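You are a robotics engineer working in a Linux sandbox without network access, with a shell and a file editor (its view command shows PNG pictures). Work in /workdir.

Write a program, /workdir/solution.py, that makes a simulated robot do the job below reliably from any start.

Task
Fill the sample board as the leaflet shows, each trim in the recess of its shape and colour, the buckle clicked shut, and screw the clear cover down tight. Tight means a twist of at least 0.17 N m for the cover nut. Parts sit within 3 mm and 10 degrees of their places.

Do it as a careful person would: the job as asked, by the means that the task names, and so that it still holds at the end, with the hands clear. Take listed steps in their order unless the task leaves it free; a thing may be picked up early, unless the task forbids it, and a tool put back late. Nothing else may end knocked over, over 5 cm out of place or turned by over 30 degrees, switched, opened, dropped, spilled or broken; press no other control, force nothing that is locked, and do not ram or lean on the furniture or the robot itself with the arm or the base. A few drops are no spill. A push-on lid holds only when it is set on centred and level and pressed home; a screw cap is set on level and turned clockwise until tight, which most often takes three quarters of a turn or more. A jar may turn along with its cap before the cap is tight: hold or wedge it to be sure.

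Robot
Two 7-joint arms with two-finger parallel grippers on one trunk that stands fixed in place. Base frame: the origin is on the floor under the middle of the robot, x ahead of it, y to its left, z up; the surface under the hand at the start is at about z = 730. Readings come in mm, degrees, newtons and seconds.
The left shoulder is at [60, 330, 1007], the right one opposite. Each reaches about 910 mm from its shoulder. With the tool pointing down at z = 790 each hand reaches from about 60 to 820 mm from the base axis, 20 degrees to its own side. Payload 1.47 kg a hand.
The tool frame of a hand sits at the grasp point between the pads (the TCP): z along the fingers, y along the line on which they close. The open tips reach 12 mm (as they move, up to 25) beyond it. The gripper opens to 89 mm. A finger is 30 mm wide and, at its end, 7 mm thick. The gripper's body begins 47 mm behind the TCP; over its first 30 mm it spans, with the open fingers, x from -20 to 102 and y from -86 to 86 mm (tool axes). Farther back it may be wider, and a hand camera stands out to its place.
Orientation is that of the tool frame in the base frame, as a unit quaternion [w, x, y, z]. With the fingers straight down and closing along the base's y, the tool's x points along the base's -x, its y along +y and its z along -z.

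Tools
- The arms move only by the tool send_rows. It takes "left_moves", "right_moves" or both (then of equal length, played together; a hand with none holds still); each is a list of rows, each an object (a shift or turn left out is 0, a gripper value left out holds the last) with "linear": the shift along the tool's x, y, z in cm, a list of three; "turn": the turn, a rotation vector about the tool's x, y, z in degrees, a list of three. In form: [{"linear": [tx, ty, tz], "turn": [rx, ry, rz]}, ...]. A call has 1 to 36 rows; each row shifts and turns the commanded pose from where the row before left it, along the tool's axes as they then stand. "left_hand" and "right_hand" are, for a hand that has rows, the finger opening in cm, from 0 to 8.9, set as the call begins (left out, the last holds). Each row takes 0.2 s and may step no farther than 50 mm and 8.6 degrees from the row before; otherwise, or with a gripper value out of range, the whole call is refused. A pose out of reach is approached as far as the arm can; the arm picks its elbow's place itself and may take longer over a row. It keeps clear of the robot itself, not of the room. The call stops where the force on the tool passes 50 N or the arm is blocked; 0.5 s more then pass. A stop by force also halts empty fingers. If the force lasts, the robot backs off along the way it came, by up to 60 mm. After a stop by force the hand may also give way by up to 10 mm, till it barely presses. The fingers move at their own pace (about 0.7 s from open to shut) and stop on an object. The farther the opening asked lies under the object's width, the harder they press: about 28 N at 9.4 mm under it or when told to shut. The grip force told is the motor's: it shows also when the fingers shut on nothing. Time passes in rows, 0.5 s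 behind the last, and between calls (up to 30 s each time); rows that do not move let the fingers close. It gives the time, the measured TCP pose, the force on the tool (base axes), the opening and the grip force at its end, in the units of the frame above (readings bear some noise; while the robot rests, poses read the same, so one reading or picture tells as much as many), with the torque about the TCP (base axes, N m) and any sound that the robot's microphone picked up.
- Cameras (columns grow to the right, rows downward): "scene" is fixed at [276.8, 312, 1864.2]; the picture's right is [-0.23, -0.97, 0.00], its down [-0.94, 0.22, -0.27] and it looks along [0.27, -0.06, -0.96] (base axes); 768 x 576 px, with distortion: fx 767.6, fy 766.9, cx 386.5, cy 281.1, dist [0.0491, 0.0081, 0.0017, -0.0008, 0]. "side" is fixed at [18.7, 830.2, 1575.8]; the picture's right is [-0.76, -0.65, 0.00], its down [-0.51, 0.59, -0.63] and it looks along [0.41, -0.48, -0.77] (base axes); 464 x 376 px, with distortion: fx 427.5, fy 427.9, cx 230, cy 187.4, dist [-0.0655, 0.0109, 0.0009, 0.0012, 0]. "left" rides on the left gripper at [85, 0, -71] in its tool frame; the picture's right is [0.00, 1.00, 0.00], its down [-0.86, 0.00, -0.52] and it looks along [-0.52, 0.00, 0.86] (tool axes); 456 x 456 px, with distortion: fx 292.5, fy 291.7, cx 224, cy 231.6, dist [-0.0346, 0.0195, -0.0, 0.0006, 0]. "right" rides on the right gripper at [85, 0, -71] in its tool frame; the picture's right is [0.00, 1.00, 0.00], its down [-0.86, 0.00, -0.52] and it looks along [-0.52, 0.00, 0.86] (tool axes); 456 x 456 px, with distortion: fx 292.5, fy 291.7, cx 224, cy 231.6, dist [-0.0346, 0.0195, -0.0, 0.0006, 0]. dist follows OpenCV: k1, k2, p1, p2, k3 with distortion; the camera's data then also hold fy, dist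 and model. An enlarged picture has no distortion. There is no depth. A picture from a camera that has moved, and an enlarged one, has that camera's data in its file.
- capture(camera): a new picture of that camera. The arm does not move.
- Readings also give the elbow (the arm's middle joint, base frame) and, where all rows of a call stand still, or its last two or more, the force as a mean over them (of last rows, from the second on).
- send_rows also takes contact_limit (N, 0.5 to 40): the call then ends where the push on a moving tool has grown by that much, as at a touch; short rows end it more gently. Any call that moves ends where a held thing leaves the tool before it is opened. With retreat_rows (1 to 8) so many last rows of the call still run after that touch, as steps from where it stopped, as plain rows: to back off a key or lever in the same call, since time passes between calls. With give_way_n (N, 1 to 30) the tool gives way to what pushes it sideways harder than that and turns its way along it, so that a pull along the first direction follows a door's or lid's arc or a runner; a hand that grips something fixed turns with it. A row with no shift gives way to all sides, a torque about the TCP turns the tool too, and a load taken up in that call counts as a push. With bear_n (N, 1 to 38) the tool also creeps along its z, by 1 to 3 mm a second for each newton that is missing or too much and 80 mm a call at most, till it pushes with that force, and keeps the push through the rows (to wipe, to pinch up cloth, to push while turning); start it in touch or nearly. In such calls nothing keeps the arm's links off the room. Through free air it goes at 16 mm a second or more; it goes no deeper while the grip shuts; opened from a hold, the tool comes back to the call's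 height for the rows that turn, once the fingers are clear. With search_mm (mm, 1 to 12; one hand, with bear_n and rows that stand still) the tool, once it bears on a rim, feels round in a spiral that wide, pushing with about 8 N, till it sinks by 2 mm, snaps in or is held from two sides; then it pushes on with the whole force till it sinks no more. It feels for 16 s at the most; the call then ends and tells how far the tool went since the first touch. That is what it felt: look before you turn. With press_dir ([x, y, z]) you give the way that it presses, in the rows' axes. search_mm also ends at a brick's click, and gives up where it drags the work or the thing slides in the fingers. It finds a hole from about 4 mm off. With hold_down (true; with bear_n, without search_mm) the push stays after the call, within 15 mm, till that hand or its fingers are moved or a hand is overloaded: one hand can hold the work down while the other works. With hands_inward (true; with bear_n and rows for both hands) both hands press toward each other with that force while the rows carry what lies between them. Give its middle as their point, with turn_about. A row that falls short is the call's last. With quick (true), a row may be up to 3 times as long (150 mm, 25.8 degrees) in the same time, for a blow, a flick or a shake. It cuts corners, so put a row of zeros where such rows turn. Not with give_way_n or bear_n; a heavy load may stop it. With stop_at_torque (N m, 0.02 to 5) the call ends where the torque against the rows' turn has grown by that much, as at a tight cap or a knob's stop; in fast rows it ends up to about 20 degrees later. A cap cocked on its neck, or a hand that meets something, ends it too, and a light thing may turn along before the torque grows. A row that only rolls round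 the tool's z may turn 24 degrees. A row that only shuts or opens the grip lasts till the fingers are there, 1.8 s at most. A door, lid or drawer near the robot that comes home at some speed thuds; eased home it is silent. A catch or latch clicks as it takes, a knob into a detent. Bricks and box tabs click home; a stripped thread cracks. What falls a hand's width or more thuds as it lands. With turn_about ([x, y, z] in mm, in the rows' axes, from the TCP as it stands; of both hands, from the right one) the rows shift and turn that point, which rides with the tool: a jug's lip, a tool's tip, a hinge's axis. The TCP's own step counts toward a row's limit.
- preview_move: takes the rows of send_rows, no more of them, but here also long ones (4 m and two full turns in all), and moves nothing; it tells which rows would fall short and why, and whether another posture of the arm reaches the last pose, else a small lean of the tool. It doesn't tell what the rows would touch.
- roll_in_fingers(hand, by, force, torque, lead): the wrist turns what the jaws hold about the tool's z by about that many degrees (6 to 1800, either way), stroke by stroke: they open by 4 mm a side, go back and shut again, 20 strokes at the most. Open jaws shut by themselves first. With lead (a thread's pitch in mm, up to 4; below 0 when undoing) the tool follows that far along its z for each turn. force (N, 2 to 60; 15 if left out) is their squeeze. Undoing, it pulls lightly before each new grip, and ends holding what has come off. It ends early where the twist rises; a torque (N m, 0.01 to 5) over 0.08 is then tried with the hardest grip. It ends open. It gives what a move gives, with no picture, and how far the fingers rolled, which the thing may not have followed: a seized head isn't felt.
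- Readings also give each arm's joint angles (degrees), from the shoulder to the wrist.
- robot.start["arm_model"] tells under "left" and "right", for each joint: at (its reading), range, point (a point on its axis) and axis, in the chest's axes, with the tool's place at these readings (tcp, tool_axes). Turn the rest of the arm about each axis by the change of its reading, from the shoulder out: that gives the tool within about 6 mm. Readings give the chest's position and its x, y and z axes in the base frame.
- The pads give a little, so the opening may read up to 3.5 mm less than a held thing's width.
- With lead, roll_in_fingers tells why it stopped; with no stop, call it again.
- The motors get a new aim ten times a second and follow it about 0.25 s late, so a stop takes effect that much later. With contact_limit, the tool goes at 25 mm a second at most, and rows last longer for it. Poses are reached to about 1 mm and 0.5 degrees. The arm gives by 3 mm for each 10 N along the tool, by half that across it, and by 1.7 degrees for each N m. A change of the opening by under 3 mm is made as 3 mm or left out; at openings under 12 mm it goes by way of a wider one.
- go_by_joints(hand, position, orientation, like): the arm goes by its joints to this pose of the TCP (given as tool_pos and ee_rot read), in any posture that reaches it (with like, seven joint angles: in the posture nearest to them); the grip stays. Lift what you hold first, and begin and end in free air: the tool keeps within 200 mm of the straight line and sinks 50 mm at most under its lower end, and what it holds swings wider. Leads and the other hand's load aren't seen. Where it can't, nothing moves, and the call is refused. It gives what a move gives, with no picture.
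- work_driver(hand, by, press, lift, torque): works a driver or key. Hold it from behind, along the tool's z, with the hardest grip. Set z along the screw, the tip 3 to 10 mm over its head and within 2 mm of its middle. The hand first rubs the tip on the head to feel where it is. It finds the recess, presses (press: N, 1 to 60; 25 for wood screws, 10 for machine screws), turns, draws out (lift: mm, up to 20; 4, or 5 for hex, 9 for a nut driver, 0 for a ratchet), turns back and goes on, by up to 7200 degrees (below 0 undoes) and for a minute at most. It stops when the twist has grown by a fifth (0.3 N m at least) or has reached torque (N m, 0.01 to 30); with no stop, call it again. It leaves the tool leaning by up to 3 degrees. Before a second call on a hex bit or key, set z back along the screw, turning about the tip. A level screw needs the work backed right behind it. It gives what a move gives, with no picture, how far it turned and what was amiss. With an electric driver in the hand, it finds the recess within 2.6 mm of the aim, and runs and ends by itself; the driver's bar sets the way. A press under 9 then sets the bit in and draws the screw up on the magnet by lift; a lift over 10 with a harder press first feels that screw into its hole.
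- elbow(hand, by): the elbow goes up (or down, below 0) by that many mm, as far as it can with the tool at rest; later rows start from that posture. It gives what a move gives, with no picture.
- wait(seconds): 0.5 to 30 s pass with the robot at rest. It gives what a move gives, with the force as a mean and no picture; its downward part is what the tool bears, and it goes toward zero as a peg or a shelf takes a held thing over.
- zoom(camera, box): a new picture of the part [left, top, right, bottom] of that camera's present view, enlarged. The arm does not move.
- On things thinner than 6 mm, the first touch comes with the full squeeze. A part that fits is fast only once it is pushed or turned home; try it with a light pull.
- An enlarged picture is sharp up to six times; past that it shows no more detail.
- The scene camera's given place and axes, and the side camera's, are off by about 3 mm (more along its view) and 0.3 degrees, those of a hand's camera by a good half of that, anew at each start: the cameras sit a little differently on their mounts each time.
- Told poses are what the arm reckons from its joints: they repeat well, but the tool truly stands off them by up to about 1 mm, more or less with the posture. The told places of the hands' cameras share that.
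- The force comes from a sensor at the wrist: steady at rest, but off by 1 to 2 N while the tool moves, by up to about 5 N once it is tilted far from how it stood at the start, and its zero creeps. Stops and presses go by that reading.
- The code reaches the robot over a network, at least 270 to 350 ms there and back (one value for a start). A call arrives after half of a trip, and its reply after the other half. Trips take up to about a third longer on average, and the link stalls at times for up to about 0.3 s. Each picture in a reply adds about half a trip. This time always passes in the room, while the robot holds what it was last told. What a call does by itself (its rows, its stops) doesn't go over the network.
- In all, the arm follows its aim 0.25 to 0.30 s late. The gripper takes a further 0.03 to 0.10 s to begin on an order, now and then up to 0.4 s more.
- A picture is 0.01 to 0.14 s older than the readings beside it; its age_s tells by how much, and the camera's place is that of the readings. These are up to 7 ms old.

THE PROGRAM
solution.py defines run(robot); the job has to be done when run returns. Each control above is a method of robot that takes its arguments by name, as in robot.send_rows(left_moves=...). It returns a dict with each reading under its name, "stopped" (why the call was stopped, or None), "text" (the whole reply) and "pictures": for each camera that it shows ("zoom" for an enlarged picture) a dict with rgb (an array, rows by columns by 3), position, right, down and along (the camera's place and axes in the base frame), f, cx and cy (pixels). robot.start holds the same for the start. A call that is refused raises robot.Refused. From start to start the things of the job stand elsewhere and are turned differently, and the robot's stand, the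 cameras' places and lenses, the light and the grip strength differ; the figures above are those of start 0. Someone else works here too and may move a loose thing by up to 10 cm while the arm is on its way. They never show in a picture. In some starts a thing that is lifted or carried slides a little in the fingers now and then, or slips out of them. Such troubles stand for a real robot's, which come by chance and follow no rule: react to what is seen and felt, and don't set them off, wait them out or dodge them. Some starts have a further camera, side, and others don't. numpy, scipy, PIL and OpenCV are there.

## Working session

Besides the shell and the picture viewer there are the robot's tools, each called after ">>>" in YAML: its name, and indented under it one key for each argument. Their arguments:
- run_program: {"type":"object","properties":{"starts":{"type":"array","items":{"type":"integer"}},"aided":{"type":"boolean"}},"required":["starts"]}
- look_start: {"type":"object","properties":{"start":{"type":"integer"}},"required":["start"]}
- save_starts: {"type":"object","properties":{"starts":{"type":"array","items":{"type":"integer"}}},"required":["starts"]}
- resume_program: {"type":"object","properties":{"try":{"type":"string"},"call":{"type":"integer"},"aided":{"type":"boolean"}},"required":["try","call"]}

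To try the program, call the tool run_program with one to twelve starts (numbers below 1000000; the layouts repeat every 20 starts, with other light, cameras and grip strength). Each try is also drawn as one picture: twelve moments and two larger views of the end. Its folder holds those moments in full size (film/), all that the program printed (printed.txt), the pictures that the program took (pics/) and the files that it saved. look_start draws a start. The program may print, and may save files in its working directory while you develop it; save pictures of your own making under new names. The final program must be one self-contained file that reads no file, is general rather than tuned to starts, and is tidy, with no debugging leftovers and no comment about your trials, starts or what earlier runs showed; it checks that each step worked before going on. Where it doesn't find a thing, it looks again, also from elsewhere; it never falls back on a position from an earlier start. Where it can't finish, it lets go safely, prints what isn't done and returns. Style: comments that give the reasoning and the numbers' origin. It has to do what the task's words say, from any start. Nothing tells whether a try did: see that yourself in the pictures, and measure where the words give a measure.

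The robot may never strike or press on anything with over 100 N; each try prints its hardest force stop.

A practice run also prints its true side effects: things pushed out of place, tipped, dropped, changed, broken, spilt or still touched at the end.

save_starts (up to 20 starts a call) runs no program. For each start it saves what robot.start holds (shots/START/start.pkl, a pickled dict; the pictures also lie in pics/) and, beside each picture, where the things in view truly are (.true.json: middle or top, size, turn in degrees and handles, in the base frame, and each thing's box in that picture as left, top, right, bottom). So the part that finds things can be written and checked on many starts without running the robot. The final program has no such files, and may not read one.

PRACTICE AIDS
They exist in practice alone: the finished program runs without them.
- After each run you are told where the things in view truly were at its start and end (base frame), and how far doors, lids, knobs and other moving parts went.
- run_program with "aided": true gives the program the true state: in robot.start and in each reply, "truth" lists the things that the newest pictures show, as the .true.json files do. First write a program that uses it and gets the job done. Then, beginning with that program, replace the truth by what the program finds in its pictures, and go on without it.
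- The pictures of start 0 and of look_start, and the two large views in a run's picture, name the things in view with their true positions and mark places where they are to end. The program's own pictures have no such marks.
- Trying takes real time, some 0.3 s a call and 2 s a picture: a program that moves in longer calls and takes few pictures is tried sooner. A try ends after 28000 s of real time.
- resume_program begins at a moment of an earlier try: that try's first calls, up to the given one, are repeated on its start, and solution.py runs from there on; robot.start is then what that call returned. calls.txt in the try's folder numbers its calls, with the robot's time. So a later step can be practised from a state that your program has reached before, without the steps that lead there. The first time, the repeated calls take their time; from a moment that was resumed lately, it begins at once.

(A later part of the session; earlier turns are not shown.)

View /workdir/dev/v.png

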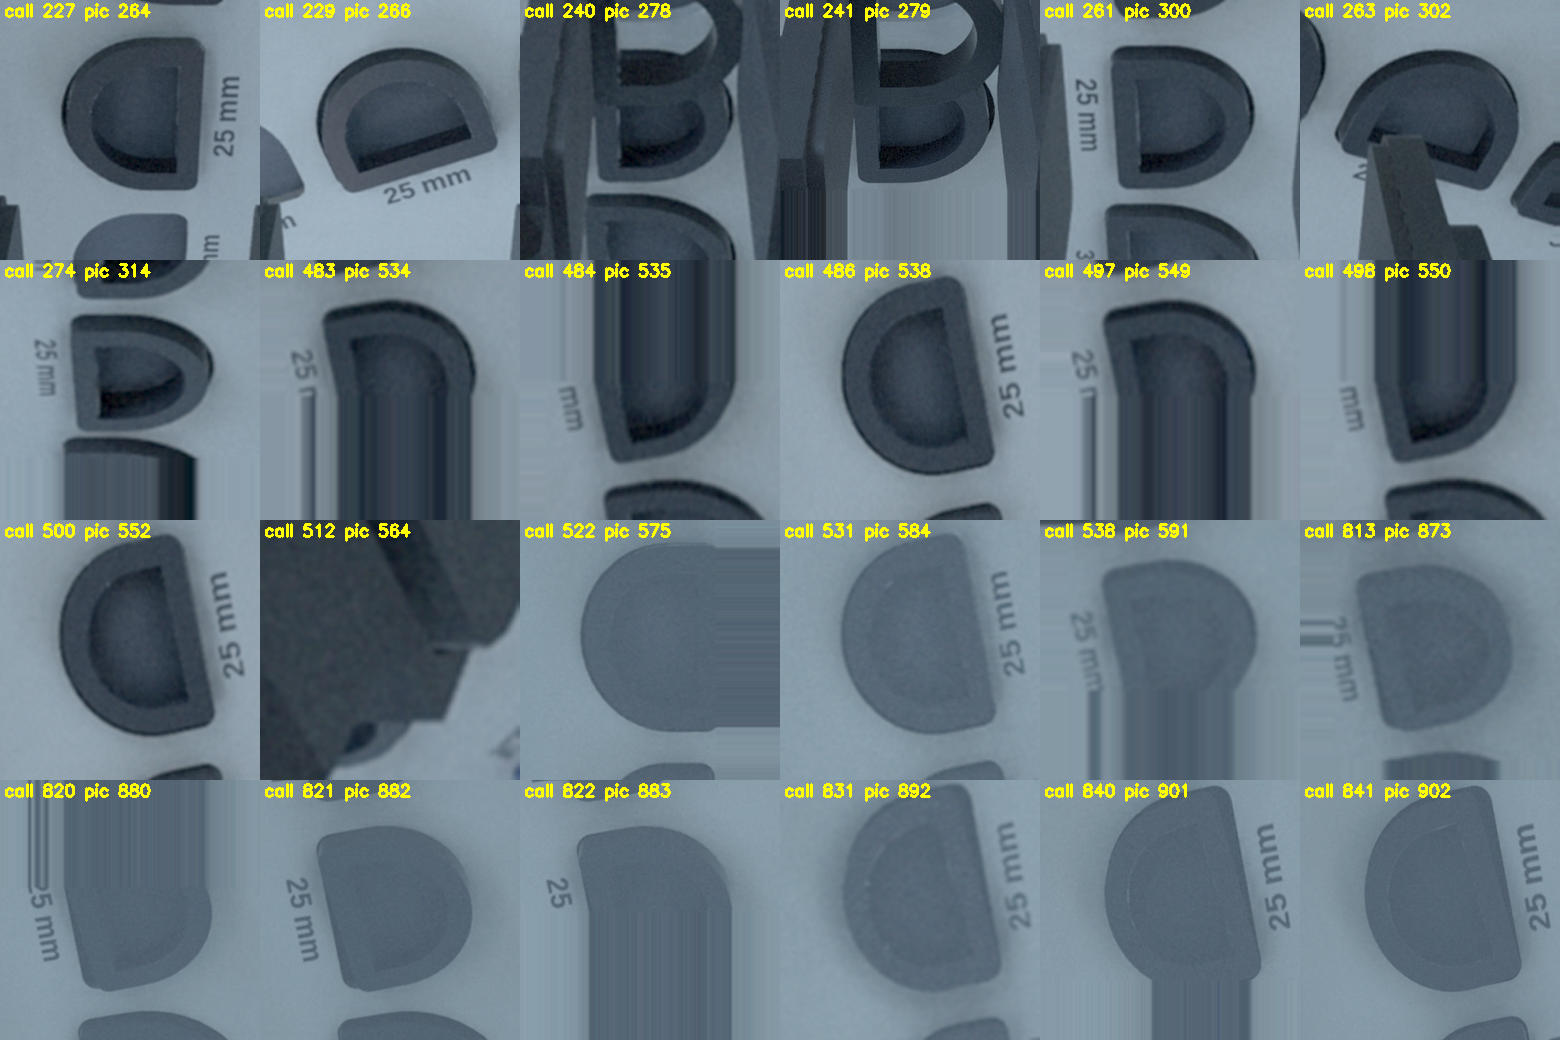

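```bash
cd /workdir && ls -t dev | head -30 | tr '\n' ' '; echo; for f in jolt.py jolt2.py mk5.py e5.py e6.py; do echo "--- $f"; cat dev/$f; done; sed -n 536,815p runs/073_start159/calls.txt | awk '{printf "%s; ", $0} END {print ""}' | cut -c1-6000; ls runs | tail -40 | tr '\n' ' '
```

```text
v.png src_073 solution_073.py e7.py h1.py model.py joined.py q3.py q2.py e5.py e6.py q1.py mk5.py jolt2.py src_050 jolt.py probe.py n5.py solution_050.py ends.py src_045 solution_045.py n4.py pm.py src_044 n3.py n2.py n1.py m5.py m3.py 
--- jolt.py
import numpy as np
from scipy.spatial.transform import Rotation as R
def pose(r):
    w,x,y,z = r['left_ee_rot']; T=np.eye(4); T[:3,:3]=R.from_quat([x,y,z,w]).as_matrix(); T[:3,3]=r['left_tool_pos']; return T
def run(robot):
    rng=np.random.default_rng(1)
    home=pose(robot.start); last=[robot.start]; prev=[None]
    def send(rows,**k):
        last[0]=robot.send_rows(left_moves=rows,**k); return last[0]
    def state():
        t=robot.capture(camera="scene")['truth']
        s={(x['name'],round(x['centre'][1]/1.0)):None for x in t}
        a=np.array([x['centre']+[x['yaw']] for x in t])
        if prev[0] is None or len(a)!=len(prev[0]): d=-1,-1,-1
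        else:
            dd=abs(a-prev[0]); d=int(dd[:-1].sum()),int(dd[:-1].max()),int(dd[-1].sum())
        prev[0]=a; return d
    state()
    V={'A':((1.0,),(3.2,)),'B':((2.4,2.0,1.0),(2.0,2.35,3.2)),'C':((2.0,1.0),(2.0,3.2)),'D':((2.4,1.0),(2.35,3.2))}
    tot={k:[] for k in V}
    for n in range(16):
        for k,(gs,rs) in V.items():
            goal=home.copy(); goal[:2,3]+=rng.normal(0,0.25,2)
            goal[:3,:3]=goal[:3,:3]@R.from_rotvec([0,0,np.radians(rng.uniform(0,20))]).as_matrix()
            d=np.linalg.inv(pose(last[0]))@goal
            rv=np.degrees(R.from_matrix(d[:3,:3]).as_rotvec()); c=int(np.linalg.norm(rv)/8)+1
            send([{'linear':(d[:3,3]/10).tolist()}]+[{'turn':(rv/c).tolist()}]*c)
            for g in gs: send([{}],left_hand=g)
            m0=last[0]['left_moment']
            a=state()
            r=send([{'turn':[0,0,4]}]*20,stop_at_torque=0.3)
            b=state()
            for g in rs: send([{}],left_hand=g)
            c=state()
            tot[k].append((a[0],b[0],c[0]))
            print(n,k,a,b,c,m0,r['left_moment'],r['left_wrist_force'],(r['stopped'] or '')[:20])
    for k in V: print(k,np.mean(tot[k],0),np.max(tot[k],0))
--- jolt2.py
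import numpy as np
from scipy.spatial.transform import Rotation as R
def pose(r):
    w,x,y,z = r['left_ee_rot']; T=np.eye(4); T[:3,:3]=R.from_quat([x,y,z,w]).as_matrix(); T[:3,3]=r['left_tool_pos']; return T
def run(robot):
    rng=np.random.default_rng(2)
    home=pose(robot.start); last=[robot.start]; prev=[None]
    def send(rows,**k):
        last[0]=robot.send_rows(left_moves=rows,**k); return last[0]
    def state():
        t=robot.capture(camera="scene")['truth']
        a=np.array([x['centre']+[x['yaw']] for x in t])
        d=0,0
        if prev[0] is not None:
            dd=abs(a-prev[0]); d=int(dd[:-1].sum()),int(dd[:-1].max())
            if d[1]>2: print('HOP',t[dd.max(1).argmax()]['name'],(a-prev[0])[dd.max(1).argmax()])
        prev[0]=a; return d
    state(); out=[]
    for n in range(120):
        goal=home.copy(); goal[:2,3]+=rng.normal(0,0.25,2)
        goal[:3,:3]=goal[:3,:3]@R.from_rotvec([0,0,np.radians(rng.uniform(0,20))]).as_matrix()
        d=np.linalg.inv(pose(last[0]))@goal
        rv=np.degrees(R.from_matrix(d[:3,:3]).as_rotvec()); c=int(np.linalg.norm(rv)/8)+1
        send([{'linear':(d[:3,3]/10).tolist()}]+[{'turn':(rv/c).tolist()}]*c)
        for g in GS: send([{}],left_hand=g)
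        r=send([{'turn':[0,0,4]}]*int(rng.integers(3,8)),stop_at_torque=0.3)
        for g in RS: send([{}],left_hand=g)
        if n%2: out.append(state()[0])
    print(out,np.mean(out))
--- mk5.py
import pickle,sys,json,numpy as np
n=sys.argv[1]
s=pickle.load(open(f'/workdir/shots/{n}/start.pkl','rb'))
t=json.load(open(f'/workdir/shots/{n}/pics/000_scene.true.json'))
t=t if isinstance(t,list) else t['things']
c=[x for x in t if 'cover' in x['name']][0]
print('MODEL=',json.loads(json.dumps(s['arm_model'],default=lambda a:np.asarray(a).tolist())))
print('COVER_AT=',(c['centre'][0],c['centre'][1],0,c['yaw']))
--- e5.py

# practice: resume at the end of a finished try
class Resumed:
    def __init__(s,robot):
        s.r=robot; s.Refused=robot.Refused
        if robot.start['left_tool_pos'][2]<900: robot.send_rows(left_moves=[{'linear':[0,0,-2]}]*11)
        st=dict(robot.send_rows(left_moves=[{}],right_moves=[{}],left_hand=8.9,right_hand=8.9)); st['pictures']={}
        for c in ('scene','side','left','right'):
            try: st['pictures'][c]=robot.capture(camera=c)['pictures'][c]
            except robot.Refused: pass
        st['arm_model']=MODEL; s.start=st
    def __getattr__(s,k): return getattr(s.r,k)
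def as_finished(job):
    b=job.bench; job.get_ready(); job.survey()
    for t in job.steps: t.placed=t.done=True
    b.move_board(b.board); b.cover_came_from=level(*COVER_AT)
_run=run
def run(robot): _run(Resumed(robot))
--- e6.py
def prepare(job):
    as_finished(job); b=job.bench; arm=job.fitter
    for h in (230,):
      for roll in (270,90):
        job.travel(arm,arm.over(b.board,h,roll),WIDE_OPEN)
        v=arm.look(); log('STATION',h,roll,v.n)
        for t in b.trims: arm.look(t.middle,t.shape.radius+15)
536 1043.7 s zoom; 537 1044.3 s zoom; 538 1044.8 s zoom; 539 1045.3 s zoom; 540 1050.4 s send_rows; 541 1050.7 s zoom; 542 1054.3 s send_rows; 543 1054.6 s zoom; 544 1058.1 s send_rows; 545 1060.2 s send_rows; 546 1060.5 s zoom; 547 1062.1 s send_rows; 548 1063.8 s send_rows; 549 1072.0 s send_rows; 550 1072.4 s zoom; 551 1072.9 s zoom; 552 1074.9 s send_rows; 553 1077.7 s send_rows; 554 1079.4 s send_rows; 555 1080.7 s send_rows; 556 1082.3 s send_rows; 557 1085.3 s send_rows; 558 1085.6 s zoom; 559 1087.5 s send_rows; 560 1087.9 s zoom; 561 1089.4 s send_rows; 562 1090.7 s send_rows; 563 1092.0 s send_rows; 564 1093.1 s send_rows; 565 1098.2 s send_rows; 566 1099.9 s send_rows; 567 1101.2 s send_rows; 568 1104.7 s send_rows; 569 1105.1 s zoom; 570 1107.0 s send_rows; 571 1107.3 s zoom; 572 1108.7 s send_rows; 573 1110.1 s send_rows; 574 1111.4 s send_rows; 575 1112.5 s send_rows; 576 1117.6 s send_rows; 577 1119.3 s send_rows; 578 1120.6 s send_rows; 579 1123.9 s send_rows; 580 1124.3 s zoom; 581 1126.2 s send_rows; 582 1126.6 s zoom; 583 1128.0 s send_rows; 584 1129.2 s send_rows; 585 1130.5 s send_rows; 586 1136.0 s send_rows; 587 1138.5 s send_rows; 588 1139.9 s send_rows; 589 1143.2 s send_rows; 590 1143.6 s zoom; 591 1145.5 s send_rows; 592 1145.9 s zoom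; 593 1147.4 s send_rows; 594 1148.7 s send_rows; 595 1150.0 s send_rows; 596 1155.2 s send_rows; 597 1156.9 s send_rows; 598 1158.2 s send_rows; 599 1161.5 s send_rows; 600 1161.8 s zoom; 601 1163.7 s send_rows; 602 1164.1 s zoom; 603 1165.5 s send_rows; 604 1166.8 s send_rows; 605 1168.1 s send_rows; 606 1173.2 s send_rows; 607 1174.9 s send_rows; 608 1176.6 s send_rows; 609 1179.9 s send_rows; 610 1180.3 s zoom; 611 1182.1 s send_rows; 612 1182.5 s zoom; 613 1183.9 s send_rows; 614 1185.3 s send_rows; 615 1186.6 s send_rows; 616 1192.1 s send_rows; 617 1193.7 s send_rows; 618 1195.0 s send_rows; 619 1198.5 s send_rows; 620 1198.9 s zoom; 621 1200.8 s send_rows; 622 1201.2 s zoom; 623 1202.7 s send_rows; 624 1204.0 s send_rows; 625 1205.3 s send_rows; 626 1210.4 s send_rows; 627 1212.0 s send_rows; 628 1213.3 s send_rows; 629 1216.6 s send_rows; 630 1217.0 s zoom; 631 1218.8 s send_rows; 632 1219.2 s zoom; 633 1220.6 s send_rows; 634 1221.9 s send_rows; 635 1223.2 s send_rows; 636 1225.1 s send_rows; 637 1226.7 s send_rows; 638 1228.1 s send_rows; 639 1229.2 s send_rows; 640 1229.6 s zoom; 641 1231.5 s send_rows; 642 1231.8 s zoom; 643 1233.2 s send_rows; 644 1234.6 s send_rows; 645 1235.9 s send_rows; 646 1242.8 s send_rows; 647 1244.5 s send_rows; 648 1245.9 s send_rows; 649 1247.0 s send_rows; 650 1247.4 s zoom; 651 1249.2 s send_rows; 652 1249.6 s zoom; 653 1251.0 s send_rows; 654 1252.4 s send_rows; 655 1253.7 s send_rows; 656 1262.3 s send_rows; 657 1263.9 s send_rows; 658 1265.6 s send_rows; 659 1266.7 s send_rows; 660 1267.1 s zoom; 661 1269.0 s send_rows; 662 1269.3 s zoom; 663 1270.8 s send_rows; 664 1272.1 s send_rows; 665 1273.3 s send_rows; 666 1274.6 s send_rows; 667 1276.2 s send_rows; 668 1277.5 s send_rows; 669 1279.2 s send_rows; 670 1279.6 s zoom; 671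 1281.5 s send_rows; 672 1281.8 s zoom; 673 1283.3 s send_rows; 674 1284.6 s send_rows; 675 1286.0 s send_rows; 676 1292.5 s send_rows; 677 1294.1 s send_rows; 678 1295.5 s send_rows; 679 1296.6 s send_rows; 680 1297.0 s zoom; 681 1298.9 s send_rows; 682 1299.3 s zoom; 683 1300.8 s send_rows; 684 1302.1 s send_rows; 685 1303.4 s send_rows; 686 1305.2 s send_rows; 687 1306.9 s send_rows; 688 1308.2 s send_rows; 689 1309.5 s send_rows; 690 1316.6 s send_rows; 691 1317.0 s zoom; 692 1320.5 s send_rows; 693 1320.9 s zoom; 694 1323.7 s send_rows; 695 1325.8 s send_rows; 696 1326.1 s zoom; 697 1327.9 s send_rows; 698 1329.6 s send_rows; 699 1335.2 s send_rows; 700 1335.6 s zoom; 701 1336.2 s zoom; 702 1338.0 s send_rows; 703 1340.8 s send_rows; 704 1342.5 s send_rows; 705 1343.8 s send_rows; 706 1345.5 s send_rows; 707 1348.3 s send_rows; 708 1348.7 s zoom; 709 1350.6 s send_rows; 710 1350.9 s zoom; 711 1352.4 s send_rows; 712 1353.7 s send_rows; 713 1355.0 s send_rows; 714 1356.1 s send_rows; 715 1361.2 s send_rows; 716 1362.8 s send_rows; 717 1364.1 s send_rows; 718 1367.5 s send_rows; 719 1368.0 s zoom; 720 1369.9 s send_rows; 721 1370.2 s zoom; 722 1371.7 s send_rows; 723 1373.0 s send_rows; 724 1374.3 s send_rows; 725 1375.4 s send_rows; 726 1379.3 s send_rows; 727 1381.0 s send_rows; 728 1382.3 s send_rows; 729 1385.6 s send_rows; 730 1385.9 s zoom; 731 1387.8 s send_rows; 732 1388.1 s zoom; 733 1389.6 s send_rows; 734 1390.8 s send_rows; 735 1392.1 s send_rows; 736 1396.8 s send_rows; 737 1398.5 s send_rows; 738 1399.8 s send_rows; 739 1403.1 s send_rows; 740 1403.5 s zoom; 741 1405.4 s send_rows; 742 1405.7 s zoom; 743 1407.1 s send_rows; 744 1408.5 s send_rows; 745 1409.8 s send_rows; 746 1414.9 s send_rows; 747 1416.6 s send_rows; 748 1417.9 s send_rows; 749 1421.3 s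 send_rows; 750 1421.6 s zoom; 751 1423.7 s send_rows; 752 1424.1 s zoom; 753 1425.5 s send_rows; 754 1426.8 s send_rows; 755 1428.1 s send_rows; 756 1433.7 s send_rows; 757 1435.3 s send_rows; 758 1436.7 s send_rows; 759 1440.0 s send_rows; 760 1440.4 s zoom; 761 1442.2 s send_rows; 762 1442.6 s zoom; 763 1444.0 s send_rows; 764 1445.3 s send_rows; 765 1446.6 s send_rows; 766 1452.1 s send_rows; 767 1454.5 s send_rows; 768 1455.9 s send_rows; 769 1459.2 s send_rows; 770 1459.6 s zoom; 771 1461.5 s send_rows; 772 1461.8 s zoom; 773 1463.2 s send_rows; 774 1464.5 s send_rows; 775 1465.8 s send_rows; 776 1470.9 s send_rows; 777 1472.6 s send_rows; 778 1473.9 s send_rows; 779 1477.2 s send_rows; 780 1477.6 s zoom; 781 1479.5 s send_rows; 782 1479.8 s zoom; 783 1481.3 s send_rows; 784 1482.6 s send_rows; 785 1483.9 s send_rows; 786 1485.8 s send_rows; 787 1487.5 s send_rows; 788 1488.8 s send_rows; 789 1489.9 s send_rows; 790 1490.3 s zoom; 791 1492.2 s send_rows; 792 1492.5 s zoom; 793 1494.0 s send_rows; 794 1495.2 s send_rows; 795 1496.8 s send_rows; 796 1503.3 s send_rows; 797 1505.0 s send_rows; 79
050_start152 050_start153 050_start154 050_start155 050_start156 050_start157 050_start158 051_start156 052_start156 053_start156 054_start156 055_start156 056_start156 057_start156 058_start156 059_start156 060_start156 061_start156 062_start156 063_start156 065_start156 066_start156 067_start156 068_start156 069_start149 070_start157 071_start156 072_start156 073_start159 073_start160 073_start161 073_start162 073_start163 073_start164 073_start165 073_start166 073_start167 073_start168 073_start169 073_start170 
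```

```bash
cd /workdir && cat src/b_vision.py && sed -n 180,409p src/d_arm.py
```

```text
# ---------------------------------------------------------------- pictures

class View:
    """An undistorted picture and the pose of its camera (x right, y down, z ahead)."""

    def __init__(self, rgb, pose, focal, centre, table=None):
        self.rgb, self.pose, self.focal, self.centre = rgb, pose, focal, np.array(centre, float)
        self.table = table_tone(rgb, otherwise=table)
        self.size = np.array(rgb.shape[1::-1])
        self.blind = np.zeros(rgb.shape[:2], bool)      # where the robot hides the room
        self.slabs = []     # outline and height of what may hide low things behind it

    def project(self, points):
        seen = (np.asarray(points, float) - self.pose[:3, 3]) @ self.pose[:3, :3]
        return self.centre + self.focal * seen[..., :2] / np.maximum(seen[..., 2:], 5.0)

    def on_plane(self, pixels, z):
        """Where the rays through some pixels meet a level plane."""
        flat = (np.asarray(pixels, float) - self.centre) / self.focal
        rays = flat @ self.pose[:3, :2].T + self.pose[:3, 2]
        return self.pose[:3, 3] + rays * (z - self.pose[2, 3]) / np.minimum(rays[..., 2:], -1e-3)

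    def pixel_size(self, points):
        """How many mm a pixel covers at some points."""
        return (np.asarray(points, float) - self.pose[:3, 3]) @ self.pose[:3, 2] / self.focal

    def shows(self, points):
        pixels = np.rint(self.project(points)).astype(int)
        within = ((pixels >= 2) & (pixels < self.size - 2)).all(-1)
        pixels = np.clip(pixels, 0, self.size - 1)
        return within & ~self.blind[pixels[..., 1], pixels[..., 0]]

    def shows_past_slabs(self, points):
        shown, pixels = self.shows(points), self.project(points)
        for outline, top in self.slabs:
            beside = depth_inside(outline, self.on_plane(pixels, top)) < 0
            shown &= beside | (points[:, 2] > top - 2)
        return shown

    def without(self, solids, margin=1.5):
        """The same picture, blind to convex solids and a margin round them."""
        other = copy(self)
        other.smooth, other.blind = self.smooth, self.blind.copy()
        for solid in solids:
            pixels = grown(self.project(solid), margin / max(self.pixel_size(solid[0]), 0.02))
            fill(other.blind.view(np.uint8), pixels)
        return other

    def unveiled(self):
        """The same picture less most of a pane's haze, which is all that its darkest spots show."""
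        other, (x, y) = copy(self), self.size // 4
        middle = np.where(self.blind[..., None], 255, self.smooth)[y:-y, x:-x]
        haze = np.float32(0.85 * np.percentile(middle, 3, axis=(0, 1)))
        other.smooth = np.maximum(self.smooth - haze, 0)
        return other

    @cached_property
    def smooth(self):
        return cv2.GaussianBlur(self.rgb.astype(np.float32), (0, 0), 0.9)


def fill(image, pixels, value=1):
    """Paint the convex hull of some points, to a sixteenth of a pixel."""
    corners = np.rint(np.clip(hull(pixels), -2e4, 2e4) * 16).astype(np.int32)
    cv2.fillConvexPoly(image, corners, value, shift=4)


def sample(image, pixels, how=cv2.INTER_LINEAR, border=cv2.BORDER_REPLICATE):
    return cv2.remap(image, pixels.astype(np.float32), None, how, borderMode=border)


def disc(radius):
    return cv2.getStructuringElement(cv2.MORPH_ELLIPSE, (2 * int(round(radius)) + 1,) * 2)


def vertex(before, peak, after):
    """Where a parabola through three samples peaks, from the middle one."""
    return np.clip((before - after) / np.minimum(2 * (before - 2 * peak + after), -1e-9), -1, 1)


def along_loop(loop, pixels, step):
    """Evenly spread points of a closed line, and its normals there in the picture."""
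    sides = np.roll(pixels, -1, 0) - pixels
    lengths = norm(sides, axis=1) + 1e-9
    ends = np.cumsum(lengths)
    stations = np.arange(step / 2, ends[-1], step)
    side = np.searchsorted(ends, stations)
    share = (1 - (ends[side] - stations) / lengths[side])[:, None]
    points = loop[side] * (1 - share) + np.roll(loop, -1, 0)[side] * share
    return points, (sides[:, ::-1] * (1, -1) / lengths[:, None])[side]


def joined(edges):
    return tuple(np.vstack(column) for column in zip(*edges))


def visible_edges(view, shape, pose, spacing=None):
    """Points of a shape's outline and marks as a camera sees them, with their normals."""
    step = (spacing or min(shape.radius / 20, 2.5)) / max(view.pixel_size(pose[:3, 3]), 0.02)
    outlines = []
    for solid in shape.solids:
        pixels = view.project(apply(pose, solid))
        order = hull_order(pixels)
        outlines.append((solid[order], pixels[order]))
    found = []
    for loop, pixels in outlines:
        points, normals = along_loop(loop, pixels, step)
        beyond = view.project(apply(pose, points)) + normals
        outer = np.ones(len(points), bool)
        for _, other in outlines:
            outer &= depth_inside(other, beyond) < 0
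        found.append((points[outer], normals[outer]))
    eye = apply(inv(pose), view.pose[:3, 3])
    found += [along_loop(mark, view.project(apply(pose, mark)), step) for mark in shape.marks
              if (eye[2] if mark[0, 2] > 0 else -eye[2]) > 0.3 * norm(eye)]
    return joined(found)


def proud_edges(view, shape, pose):
    """The edges of a trim that show when its foot is in a recess."""
    points, normals = visible_edges(view, shape, pose)
    proud = points[:, 2] > RECESS_DEPTH - 0.5
    return points[proud], normals[proud]


def recess_edges(view, _, board, rims=RIMS):
    """What bounds the recesses' floors: the rim on the camera's side, the wall's foot opposite."""
    eye, found = apply(inv(board), view.pose[:3, 3]), []
    for rim in rims:
        points, outward = along_loop(rim, rim[:, :2], 1.5)
        points[((eye - points)[:, :2] * outward).sum(1) < 0, 2] -= RECESS_DEPTH
        ahead = points + at_height(outward[:, ::-1] * (-0.1, 0.1), 0)
        sides = view.project(apply(board, ahead)) - view.project(apply(board, points))
        found.append((points, sides[:, ::-1] * (1, -1) / (norm(sides, axis=1)[:, None] + 1e-9)))
    return joined(found)


def nearest_edges(view, pixels, normals, reach):
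    """How far along each normal the likeliest edge lies (pixels), and how plain it is (0 to 1)."""
    half = int(np.ceil(1.6 * reach)) + 2
    offsets = np.arange(-half, half + 0.1, 0.5)
    lines = pixels[:, None] + offsets[:, None] * normals[:, None]
    sideways = (normals[:, ::-1] * (1, -1))[:, None]
    colours = sum(sample(view.smooth, lines + k * sideways) for k in (-1.5, 0, 1.5)) / 3
    slope = norm(colours[:, 2:] - colours[:, :-2], axis=2)
    # Contrast is taken against the brightness, so that edges in shadow count as well.
    # Grain stays under 0.02; from 0.12 on an edge is plain and only nearness decides.
    contrast = (slope / (norm(colours[:, 1:-1], axis=2) + 25))[:, 1:-1]
    peak = (slope[:, 1:-1] >= slope[:, :-2]) & (slope[:, 1:-1] > slope[:, 2:]) & (contrast > 0.02)
    merit = peak * np.minimum(contrast, 0.12) * np.exp(-0.5 * (offsets[2:-2] / reach) ** 2)
    best, rows = merit.argmax(1), np.arange(len(pixels))
    fine = vertex(slope[rows, best], slope[rows, best + 1], slope[rows, best + 2])
    return offsets[best + 2] + fine / 2, np.minimum((peak * contrast)[rows, best] / 0.06, 1)


# The support is the share of a shape's edges that are found.  Shade and like colours hide
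# some, so a right fit has 0.6 to 0.9 of them; a wrong one finds up to about half by chance.
Fit = namedtuple("Fit", "pose support")

# How far a fit may move a thing along and about x, y and z, as standard deviations.
ON_FLOOR = (10, 10, 0, 0, 0, 20)
ANY_WAY = (10, 10, 10, 15, 15, 20)


def refine(views, shape, pose, freedom=ON_FLOOR, reach=2.0, axes=np.eye(3), edges=visible_edges):
    """Move a shape until its edges lie on those in the pictures, looking ever nearer."""
    spread = np.maximum(np.r_[freedom[:3], np.radians(freedom[3:])], 1e-6)
    moved, support = np.zeros(6), 0.0
    for near in np.geomspace(reach, 0.25, 7):
        slopes, misses, slack, plain = [], [], [], []
        middle = apply(pose, shape.middle)
        for view in views:
            points, normals = edges(view, shape, pose)
            points = apply(pose, points)
            shown = view.shows_past_slabs(points)
            if shown.sum() < 8:
                continue
            points, normals = points[shown], normals[shown]
            pixels, size = view.project(points), view.pixel_size(points)
            offsets, strengths = nearest_edges(view, pixels, normals, max(near / size.mean(), 1.2))
            outward = (normals * (pixels - view.centre)).sum(1) / view.focal
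            across = np.c_[normals, -outward] @ view.pose[:3, :3].T
            slopes.append(np.c_[across @ axes, np.cross(points - middle, across) @ axes])
            misses.append(offsets * size)
            slack.append(np.maximum(0.25, 0.9 * size))
            plain.append(strengths)
        if not slopes:
            return Fit(pose, 0.0)
        slopes, misses, slack, plain = map(np.concatenate, (slopes, misses, slack, plain))
        step = np.zeros(6)
        for _ in range(4):
            # Neighbouring points err alike: all together count as 20 readings.
            weights = 20 * plain / len(plain) / (slack / 2.5) ** 2
            astray = 2 * (misses - slopes @ step) / np.maximum(near, slack)
            weights = weights / (1 + astray ** 2)
            step = np.linalg.solve((slopes.T * weights) @ slopes + np.diag(spread ** -2.0),
                                   (slopes.T * weights) @ misses - moved / spread ** 2)
        moved += step
        pose = (shift(*(middle + axes @ step[:3])) @ turn(*np.degrees(axes @ step[3:]))
                @ shift(*-middle) @ pose)
        support = np.mean(plain / (1 + ((misses - slopes @ step) / slack) ** 4))
    return Fit(pose, support)
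        self.robot, self.side = robot, side
        self.linkage, self.camera = Linkage(robot.start, side), Camera(robot, side)
        self.sounds = ""
        self.read(robot.start)
        self.aim = self.pose        # the commanded pose, on which rows build
        self.mount = inv(self.pose) @ self.camera.whole.pose
        self.hold = None
        # It rests folded beside the trunk, out of the other's way; or else stretched out along
        # the aisle, if the scene camera then sees a tenth more of the table.
        outward, scene = 1 if side == "left" else -1, told_pose(robot.start["pictures"]["scene"])
        self.folded = self.linkage.from_polar(70 * outward, 330, 320, 180)
        stretched = self.linkage.from_polar(90 * outward, 620, 320, 180)
        gain = self.linkage.hides(self.folded, scene) - self.linkage.hides(stretched, scene)
        self.rest = stretched if gain > 0.1 else self.folded

    def read(self, reply):
        w, x, y, z = reply[self.side + "_ee_rot"]
        self.pose = shift(*np.subtract(reply[self.side + "_tool_pos"], (0, 0, TABLE_Z)))
        self.pose[:3, :3] = Rotation.from_quat([x, y, z, w]).as_matrix()
        self.gap = reply[self.side + "_finger_gap"]
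        self.force = np.array(reply[self.side + "_wrist_force"])
        self.moment = np.array(reply[self.side + "_moment"])
        self.joints = np.array(reply[self.side + "_joint angles"])
        self.stopped = reply.get("stopped")
        lines = reply["text"].splitlines()
        self.sounds += "".join(line for line in lines if line.startswith("heard"))
        return reply

    @property
    def wrist(self):
        """The wrist's roll as commanded; 180 is the middle of its range."""
        return self.linkage.polar(self.aim)[3]

    # ---- its camera

    def look(self, point=None, radius=None):
        """A picture of a place, or of all in view, blind to the hand itself."""
        self.camera.whole.pose = self.pose @ self.mount @ self.camera.error
        view = self.camera.overview(2) if point is None else self.camera.look(point, radius)
        self.pose = self.camera.whole.pose @ inv(self.mount)
        hand = finger_solids(self.gap, 0.8) + [box((-38, 38), (-55, 55), (-60, -45))]
        return view.without([apply(self.pose, solid) for solid in hand], 0)

    def calibrate(self):
        """Find how the camera sits on its mount from how it sees the open fingers."""
        self.camera.error = np.eye(4)
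        views = [self.look(apply(self.pose, (0, y, 3)), 27) for y in (45, -45)]
        for view in views:
            view.pose, view.blind = self.mount, np.zeros_like(view.blind)
        tips, axes = open_finger_tips(), self.mount[:3, :3]
        # The told place is off by up to 4 mm across the view and twice that along it.
        guesses = box((-2.5, 0, 2.5), (-2.5, 0, 2.5), (-4, 0, 4)) @ axes.T
        fit = best_of(refine(views, tips, shift(*guess), (5, 5, 5, 0, 0, 0), 1.5, axes, tip_edges)
                      for guess in guesses)
        fit = refine(views, tips, fit.pose, (5, 5, 5, 0, 0, 0.3), 0.5, axes, tip_edges)
        self.camera.error = inv(fit.pose @ self.mount) @ self.mount
        return fit.support

    def true_up(self, views, board):
        """Find the camera's tilt, since the fingers fix its lines of sight only at their tips.

        Two opposite views, the second from where the hand stands, have to agree on the board.
        """
        for _ in range(3):
            first, second = (refine([view], BOARD, board, (9, 9, 1, 0, 0, 3)) for view in views)
            off = (first.pose - second.pose)[:3, 3] @ self.pose[:3, :3] / 2
            x, y, _ = np.degrees(off / views[1].pose[2, 3])
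            from_tips = shift(z=-8) @ self.mount @ self.camera.error
            change = inv(from_tips) @ turn(-y, x) @ from_tips
            self.camera.error = self.camera.error @ change
            for view in views:
                view.pose = view.pose @ change

    # ---- moves

    def reaches(self, tool):
        """Whether the hand gets to a pose and 50 mm over it, off its stop and both shoulders."""
        x, y, _ = apply(tool, hand_points(50)).T
        return (15 < self.linkage.polar(tool)[3] < 345
                and norm(np.c_[x, abs(y)] - abs(self.linkage.shoulder), axis=1).min() > 135
                and all(self.linkage.posture(shift(z=z) @ tool) is not None for z in (50, 0)))

    def over(self, pose, height, roll=180):
        """The tool straight down, so high over a pose."""
        heading, distance, z = self.linkage.polar(shift(*pose[:3, 3]) @ DOWN)[:3]
        return self.linkage.from_polar(heading, distance, z + height, roll)

    def has_handy(self, spot):
        """Whether a spot is in easy reach, with room between the shoulders to turn the hand."""
        own, other = norm(spot - self.linkage.shoulder * [(1, 1), (1, -1)], axis=1)
        return 280 < own < 660 and other > 280

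    def send(self, poses, gap=None, **options):
        """One call of rows through these poses.  True unless it was stopped."""
        steps = [inv(last) @ pose for last, pose in zip([self.aim] + poses, poses)]
        options[self.side + "_moves"] = [{"linear": (step[:3, 3] / 10).tolist(),
                                          "turn": rotation_of(step).tolist()} for step in steps]
        if gap is not None:
            options[self.side + "_hand"] = float(np.clip(gap / 10, 0, 8.9))
        stopped = self.read(self.robot.send_rows(**options))["stopped"]
        if stopped or norm((self.pose - poses[-1])[:3, 3]) > 5:
            self.aim = self.pose
        else:
            # Reckoning drifts over long ways while the arm dithers by 0.3 mm round its
            # aim, so the reading is trusted the more, the farther the hand has gone.
            trust = min(0.2 + norm(poses[-1][:3, 3] - self.aim[:3, 3]) / 300, 0.7)
            self.aim = between(poses[-1], self.pose, trust)
        return not stopped

    def move(self, *goals, pace=40.0, **options):
        """Straight through some poses, by pace mm and 8 degrees a row (50 and 8.6 are allowed)."""
        poses, last = [], self.aim
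        for goal in goals:
            change = inv(last) @ goal
            count = int(max(norm(change[:3, 3]) / pace, norm(rotation_of(change)) / 8)) + 1
            poses += [between(last, goal, k / count) for k in range(1, count + 1)]
            last = goal
        return all(self.send(poses[k:k + 36], **options) for k in range(0, len(poses), 36))

    def rise(self, height, **options):
        return self.move(shift(z=height) @ self.aim, **options)

    def roll(self, angle, pace=20.0, **options):
        """Turn about the fingers' axis, clockwise as seen from above."""
        count = int(abs(angle) / pace - 0.01) + 1
        poses = [self.aim @ turn(z=angle * k / count) for k in range(1, count + 1)]
        return self.send(poses, **options)

    def grip(self, gap):
        self.send([self.aim], gap)

    def weigh(self):
        """The force (N) that it takes to lift what the jaws grip by 3 mm; it is set down again."""
        unloaded = self.force[2]
        self.rise(3, pace=1)
        load = unloaded - self.force[2]
        self.rise(-3, pace=1)
        return load

    def raise_elbow(self):
        """Left to itself the elbow sags sideways over many moves."""
        if abs(np.prod(np.sin(np.radians(self.joints[1:3])))) > 0.4:
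            self.read(self.robot.elbow(hand=self.side, by=300))

    def wound_up(self):
        """Whether the elbow has gone the wrong way round the shoulder's upright axis."""
        return abs(self.joints[0]) > 150

    def unfold(self, goal):
        """Go by joints, into the posture that all plans reckon with."""
        x, y, z, w = Rotation.from_matrix(goal[:3, :3]).as_quat().tolist()
        self.read(self.robot.go_by_joints(
            hand=self.side, position=(goal[:3, 3] + (0, 0, TABLE_Z)).tolist(),
            orientation=[w, x, y, z], like=self.linkage.posture(goal).tolist()))
        self.aim = goal

    def set_out(self, goal):
        """Swing from the rest toward a goal by joints: rows would wind the shoulder to its stop.

        At this height the hand would meet the other arm at a bearing of more than 55 degrees.
        """
        first, last = self.linkage.polar(self.rest), self.linkage.polar(goal)
        last = np.r_[np.clip(last[:2], (-55, 380), (55, 540)), first[2:]]
        for place in np.linspace(first, last, int(abs(last[0] - first[0]) / 70) + 2)[1:]:
            self.unfold(self.linkage.from_polar(*place))

    def route(self, goal, step, aside=0.0):
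        """Poses on or beside an arc round the shoulder, on which the wrist keeps off its stop."""
        first, last = self.linkage.polar(self.aim), self.linkage.polar(goal)
        in_mm = np.array([np.radians(first[1] + last[1]) / 2, 1])   # for bearing and distance
        way = (last - first)[:2] * in_mm
        count = int(max(norm(way) / step, *abs(last - first) / (6, 70, 70, 14, 14, 14))) + 2
        places = np.linspace(first, last, count)
        places[:, :2] += aside * turn(z=bearing(way))[:2, 1] / in_mm
        return [self.linkage.from_polar(*place) for place in places]

    # ---- with a thing in the hand

    def bringing(self, pose):
        """The tool's pose that brings the held thing to a pose."""
        return pose @ inv(self.hold.pose)

    def carried(self):
        """The held thing's pose."""
        return self.pose @ self.hold.pose

    def feel_hold(self):
        """Check that the jaws span what they should; pads that give read up to 3.5 mm short."""
        if self.hold and abs(self.gap - self.hold.width) >= 4:
            raise Setback(f"the {self.hold.thing.name} has slipped")

    def see_hold(self):
        """Measure how the held thing sits; gives the picture."""
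        shape = self.hold.thing.shape
        if shape is COVER:
            view = self.look()
            fit = fit_held_cover(view, self.pose, self.carried())
        else:
            view = self.look(apply(self.carried(), shape.middle), shape.radius + 8)
            view.blind[:] = False
            fit = fit_held_part(view, self.pose, self.carried(), shape, self.gap)
        self.feel_hold()
        if fit.support < 0.4:
            raise Setback(f"the {self.hold.thing.name} has slid in the fingers")
        self.hold = self.hold._replace(pose=inv(self.pose) @ fit.pose)
        return view

    def lower(self, pose, above=6.0, push=3.0):
        """Bring the held thing down to a pose, the last few mm slowly; tell how high it stops."""
        if self.aim[2, 3] < self.bringing(pose)[2, 3] + above - 1:
            self.rise(2.5)      # it may be bearing on something, and must not be dragged over it
        self.move(shift(z=above) @ self.bringing(pose), pace=5, contact_limit=6)
        self.feel_hold()
        self.move(shift(z=-2.5) @ self.bringing(pose), pace=1, contact_limit=push)
        self.feel_hold()
        return self.carried()[2, 3] - pose[2, 3]

    def ease_in(self, pose, step, slack, **how):
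        """Lower the held thing into its place, and a step aside if it lands on the rim.

        The jaws centre it, so it is likeliest off along the pads.
        """
        nudges = ((0, 0), (-1, 0), (1, 0), (0, 1), (0, -1), (-2, 0), (2, 0), (0, 0))
        return any(self.lower(shift(*self.aim[:2, :2] @ nudge * step) @ pose, **how) < slack
                   for nudge in nudges)

    def release(self):
        """Let go and stop pressing, since tips that open while they bear on the board shake it."""
        self.hold.thing.pose, width, self.hold = self.carried(), self.hold.width, None
        self.rise(max(self.pose[2, 3] - self.aim[2, 3], 0), gap=width + RELEASE)
```

```bash
cd /workdir && cat dev/probe.py; cat dev/q3.py | head -60
```

```text
def run(robot):
    print([l for l in robot.start['text'].splitlines() if l.startswith(('left_tool','left_wrist','left_mom','left_finger','heard','stopped'))])
exec(open('/workdir/dev/core.py').read())
T=list(trims()); share=float(sys.argv[1])
def unveiled(v):
    o=copy(v); px=v.smooth[~v.blind]
    if len(px): o.smooth=np.maximum(v.smooth-share*np.percentile(px,3,axis=0),0).astype(np.float32)
    return o
ims=[]
for run in sys.argv[2:]:
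    P={t.name:[] for t in T}
    for n in (9,25):
        v=view(run,n); b=v.d['board']; b=shift(z=-b[2,3])@b
        f=refine_around([v],BOARD,b,12,(9,9,1,0,0,3),3.0); print(run,show(f.pose),round(f.support,2))
        for k,t in enumerate(T):
            w=view(run,n+1+k); w.pose=inv(f.pose)@w.pose
            P[t.name].append(w.without(KNOB.at(shift(z=POST_TOP)),4).unveiled())
    for t in T:
        V=P[t.name]
        home=best_of(refine(V,t.shape,shift(*o)@t.seat,(0.5,0.5,0.2,0,0,0 if t.shape.round else 1),1.0,edges=proud_edges) for o in [(0,0),*arc(.7,0,270,step=90)])
        free=fit_in_recess(V,t.shape,t.seat)
        ok=sits_home(t.shape,inv(t.seat)@free.pose)
        print(f'  {t.name:20s} home {home.support:.2f} {(inv(t.seat)@home.pose)[:3,3]} free {free.support:.2f}',show(inv(t.seat)@free.pose),'' if ok else 'OUT')
        if not ok or home.support<.55: ims+=[cv2.resize(draw(w,[(t.shape,home.pose)],edges=proud_edges),(400,400)) for w in V]
ims=ims[:16]; ims+=[np.zeros((400,400,3),np.uint8)]*(-len(ims)%4)
if ims: cv2.imwrite('dev/v.png',np.vstack([np.hstack(ims[k:k+4]) for k in range(0,len(ims),4)]))
```

```bash
cd /workdir && cp dev/probe.py solution.py
```

```text
(no output)
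```

>>> resume_program:
  try: "073_start159"
  call: 635

```text
start 159: the program ran to its end; ended at 1223 s after 0 calls; force stops 0; side effects: sb nut0 is still touched; picture: runs/074_start159/film.png
truly, at the start (base frame, mm): sample rope lock middle [385.0, -75.0, 736.0], turned -40.0 degrees; sample rope lock middle [366.0, 23.0, 736.0], turned -92.0 degrees; sample rope lock middle [302.0, -47.0, 736.0], turned -95.0 degrees; sample rope lock middle [287.0, -222.0, 736.0], turned 150.0 degrees; sample rope lock middle [305.0, 158.0, 736.0], turned 130.0 degrees; narrow ladder buckle middle [470.0, -97.0, 753.0], turned -84.0 degrees; medium ladder buckle middle [476.0, -157.0, 753.0], turned -84.0 degrees; wide ladder buckle middle [462.0, -23.0, 753.0], turned -84.0 degrees; narrow strap ring middle [525.0, -6.0, 752.0], turned -84.0 degrees; medium strap ring middle [541.0, -150.0, 752.0], turned -84.0 degrees; wide strap ring middle [533.0, -76.0, 752.0], turned -84.0 degrees; barrel toggle middle [248.0, 72.0, 743.0], turned 67.0 degrees; barrel toggle middle [309.0, -36.0, 754.0], turned 21.0 degrees; barrel toggle middle [343.0, -197.0, 743.0], turned -49.0 degrees; buckle socket middle [286.0, -112.0, 737.0], turned 18.0 degrees; board cover middle [424.0, 612.0, 743.0], turned 66.0 degrees
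truly, at the end (base frame, mm): sample rope lock middle [539.0, 349.0, 748.0], turned -91.0 degrees; sample rope lock middle [538.0, 300.0, 748.0], turned -91.0 degrees; sample rope lock middle [538.0, 250.0, 748.0], turned -90.0 degrees; sample rope lock middle [538.0, 200.0, 748.0], turned -90.0 degrees; sample rope lock middle [537.0, 150.0, 748.0], turned -90.0 degrees; narrow ladder buckle middle [476.0, 367.0, 746.0], turned -90.0 degrees; medium ladder buckle middle [477.0, 330.0, 746.0], turned -90.0 degrees; wide ladder buckle middle [477.0, 283.0, 746.0], turned -90.0 degrees; narrow strap ring middle [476.0, 228.0, 745.0], turned -91.0 degrees; medium strap ring middle [475.0, 187.0, 745.0], turned -90.0 degrees; wide strap ring middle [475.0, 138.0, 745.0], turned -91.0 degrees; barrel toggle middle [407.0, 354.0, 755.0], turned -90.0 degrees; barrel toggle middle [406.0, 316.0, 755.0], turned -92.0 degrees; barrel toggle middle [407.0, 278.0, 755.0], turned -91.0 degrees; buckle socket middle [406.0, 208.0, 749.0], turned 0.0 degrees; board cover middle [465.0, 250.0, 783.0], turned 90.0 degrees
['left_tool_pos: [559.6, 111.2, 804.9]', 'left_wrist_force: [-0.2, 0.0, -0.1]', 'left_moment: [-0.02, -0.03, -0.01]', 'left_finger_gap: 22.0']
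```

>>> resume_program:
  try: "073_start159"
  call: 688

```text
start 159: the program ran to its end; ended at 1308 s after 0 calls; force stops 0; side effects: none; picture: runs/075_start159/film.png
truly, at the start (base frame, mm): sample rope lock middle [385.0, -75.0, 736.0], turned -40.0 degrees; sample rope lock middle [366.0, 23.0, 736.0], turned -92.0 degrees; sample rope lock middle [302.0, -47.0, 736.0], turned -95.0 degrees; sample rope lock middle [287.0, -222.0, 736.0], turned 150.0 degrees; sample rope lock middle [305.0, 158.0, 736.0], turned 130.0 degrees; narrow ladder buckle middle [470.0, -97.0, 753.0], turned -84.0 degrees; medium ladder buckle middle [476.0, -157.0, 753.0], turned -84.0 degrees; wide ladder buckle middle [462.0, -23.0, 753.0], turned -84.0 degrees; narrow strap ring middle [525.0, -6.0, 752.0], turned -84.0 degrees; medium strap ring middle [541.0, -150.0, 752.0], turned -84.0 degrees; wide strap ring middle [533.0, -76.0, 752.0], turned -84.0 degrees; barrel toggle middle [248.0, 72.0, 743.0], turned 67.0 degrees; barrel toggle middle [309.0, -36.0, 754.0], turned 21.0 degrees; barrel toggle middle [343.0, -197.0, 743.0], turned -49.0 degrees; buckle socket middle [286.0, -112.0, 737.0], turned 18.0 degrees; board cover middle [424.0, 612.0, 743.0], turned 66.0 degrees
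truly, at the end (base frame, mm): sample rope lock middle [539.0, 349.0, 748.0], turned -91.0 degrees; sample rope lock middle [538.0, 299.0, 748.0], turned -91.0 degrees; sample rope lock middle [538.0, 250.0, 748.0], turned -90.0 degrees; sample rope lock middle [538.0, 200.0, 748.0], turned -90.0 degrees; sample rope lock middle [537.0, 150.0, 748.0], turned -90.0 degrees; narrow ladder buckle middle [477.0, 367.0, 746.0], turned -90.0 degrees; medium ladder buckle middle [477.0, 330.0, 746.0], turned -90.0 degrees; narrow strap ring middle [476.0, 228.0, 745.0], turned -91.0 degrees; medium strap ring middle [477.0, 188.0, 747.0], turned -85.0 degrees; wide strap ring middle [475.0, 138.0, 745.0], turned -91.0 degrees; barrel toggle middle [407.0, 354.0, 755.0], turned -90.0 degrees; barrel toggle middle [406.0, 316.0, 755.0], turned -92.0 degrees; buckle socket middle [406.0, 208.0, 749.0], turned -1.0 degrees; board cover middle [465.0, 250.0, 783.0], turned 90.0 degrees; buckle tongue middle [406.0, 192.0, 749.0], turned -1.0 degrees; cover nut middle [560.0, 112.0, 780.0], turned -160.0 degrees
['left_tool_pos: [559.8, 110.8, 805.3]', 'left_wrist_force: [0.2, -0.1, 0.2]', 'left_moment: [0.01, 0.02, -0.01]', 'left_finger_gap: 31.7']
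```

>>> resume_program:
  try: "073_start159"
  call: 655

```text
start 159: the program ran to its end; ended at 1254 s after 0 calls; force stops 0; side effects: sb nut0 is still touched; picture: runs/076_start159/film.png
truly, at the start (base frame, mm): sample rope lock middle [385.0, -75.0, 736.0], turned -40.0 degrees; sample rope lock middle [366.0, 23.0, 736.0], turned -92.0 degrees; sample rope lock middle [302.0, -47.0, 736.0], turned -95.0 degrees; sample rope lock middle [287.0, -222.0, 736.0], turned 150.0 degrees; sample rope lock middle [305.0, 158.0, 736.0], turned 130.0 degrees; narrow ladder buckle middle [470.0, -97.0, 753.0], turned -84.0 degrees; medium ladder buckle middle [476.0, -157.0, 753.0], turned -84.0 degrees; wide ladder buckle middle [462.0, -23.0, 753.0], turned -84.0 degrees; narrow strap ring middle [525.0, -6.0, 752.0], turned -84.0 degrees; medium strap ring middle [541.0, -150.0, 752.0], turned -84.0 degrees; wide strap ring middle [533.0, -76.0, 752.0], turned -84.0 degrees; barrel toggle middle [248.0, 72.0, 743.0], turned 67.0 degrees; barrel toggle middle [309.0, -36.0, 754.0], turned 21.0 degrees; barrel toggle middle [343.0, -197.0, 743.0], turned -49.0 degrees; buckle socket middle [286.0, -112.0, 737.0], turned 18.0 degrees; board cover middle [424.0, 612.0, 743.0], turned 66.0 degrees
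truly, at the end (base frame, mm): sample rope lock middle [539.0, 349.0, 748.0], turned -91.0 degrees; sample rope lock middle [538.0, 299.0, 748.0], turned -91.0 degrees; sample rope lock middle [537.0, 250.0, 748.0], turned -90.0 degrees; sample rope lock middle [537.0, 200.0, 748.0], turned -90.0 degrees; sample rope lock middle [537.0, 150.0, 748.0], turned -90.0 degrees; narrow ladder buckle middle [476.0, 367.0, 746.0], turned -90.0 degrees; medium ladder buckle middle [477.0, 330.0, 746.0], turned -90.0 degrees; narrow strap ring middle [476.0, 228.0, 745.0], turned -91.0 degrees; medium strap ring middle [475.0, 187.0, 745.0], turned -90.0 degrees; wide strap ring middle [475.0, 138.0, 745.0], turned -91.0 degrees; barrel toggle middle [407.0, 354.0, 755.0], turned -90.0 degrees; barrel toggle middle [406.0, 316.0, 755.0], turned -92.0 degrees; buckle socket middle [406.0, 208.0, 749.0], turned -1.0 degrees; board cover middle [465.0, 250.0, 783.0], turned 90.0 degrees; buckle tongue middle [406.0, 192.0, 749.0], turned -1.0 degrees; cover nut middle [560.0, 112.0, 780.0], turned -158.0 degrees
['left_tool_pos: [559.5, 111.2, 804.7]', 'left_wrist_force: [-0.1, 0.2, -0.2]', 'left_moment: [0.01, -0.06, -0.13]', 'left_finger_gap: 21.6']
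```

>>> resume_program:
  try: "073_start159"
  call: 675

```text
start 159: the program ran to its end; ended at 1286 s after 0 calls; force stops 0; side effects: sb nut0 is still touched; picture: runs/077_start159/film.png
truly, at the start (base frame, mm): sample rope lock middle [385.0, -75.0, 736.0], turned -40.0 degrees; sample rope lock middle [366.0, 23.0, 736.0], turned -92.0 degrees; sample rope lock middle [302.0, -47.0, 736.0], turned -95.0 degrees; sample rope lock middle [287.0, -222.0, 736.0], turned 150.0 degrees; sample rope lock middle [305.0, 158.0, 736.0], turned 130.0 degrees; narrow ladder buckle middle [470.0, -97.0, 753.0], turned -84.0 degrees; medium ladder buckle middle [476.0, -157.0, 753.0], turned -84.0 degrees; wide ladder buckle middle [462.0, -23.0, 753.0], turned -84.0 degrees; narrow strap ring middle [525.0, -6.0, 752.0], turned -84.0 degrees; medium strap ring middle [541.0, -150.0, 752.0], turned -84.0 degrees; wide strap ring middle [533.0, -76.0, 752.0], turned -84.0 degrees; barrel toggle middle [248.0, 72.0, 743.0], turned 67.0 degrees; barrel toggle middle [309.0, -36.0, 754.0], turned 21.0 degrees; barrel toggle middle [343.0, -197.0, 743.0], turned -49.0 degrees; buckle socket middle [286.0, -112.0, 737.0], turned 18.0 degrees; board cover middle [424.0, 612.0, 743.0], turned 66.0 degrees
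truly, at the end (base frame, mm): sample rope lock middle [539.0, 349.0, 748.0], turned -91.0 degrees; sample rope lock middle [538.0, 299.0, 748.0], turned -91.0 degrees; sample rope lock middle [538.0, 250.0, 748.0], turned -90.0 degrees; sample rope lock middle [537.0, 200.0, 748.0], turned -90.0 degrees; sample rope lock middle [537.0, 150.0, 748.0], turned -90.0 degrees; narrow ladder buckle middle [476.0, 367.0, 746.0], turned -90.0 degrees; medium ladder buckle middle [477.0, 330.0, 746.0], turned -90.0 degrees; narrow strap ring middle [476.0, 228.0, 745.0], turned -91.0 degrees; medium strap ring middle [477.0, 188.0, 747.0], turned -85.0 degrees; wide strap ring middle [475.0, 138.0, 745.0], turned -91.0 degrees; barrel toggle middle [407.0, 354.0, 755.0], turned -90.0 degrees; barrel toggle middle [406.0, 316.0, 755.0], turned -92.0 degrees; buckle socket middle [406.0, 208.0, 749.0], turned -1.0 degrees; board cover middle [465.0, 250.0, 783.0], turned 90.0 degrees; buckle tongue middle [406.0, 192.0, 749.0], turned -1.0 degrees; cover nut middle [560.0, 112.0, 780.0], turned -159.0 degrees
['left_tool_pos: [559.7, 111.1, 805.6]', 'left_wrist_force: [0.0, -0.2, 0.5]', 'left_moment: [0.1, -0.05, -0.04]', 'left_finger_gap: 21.6']
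```

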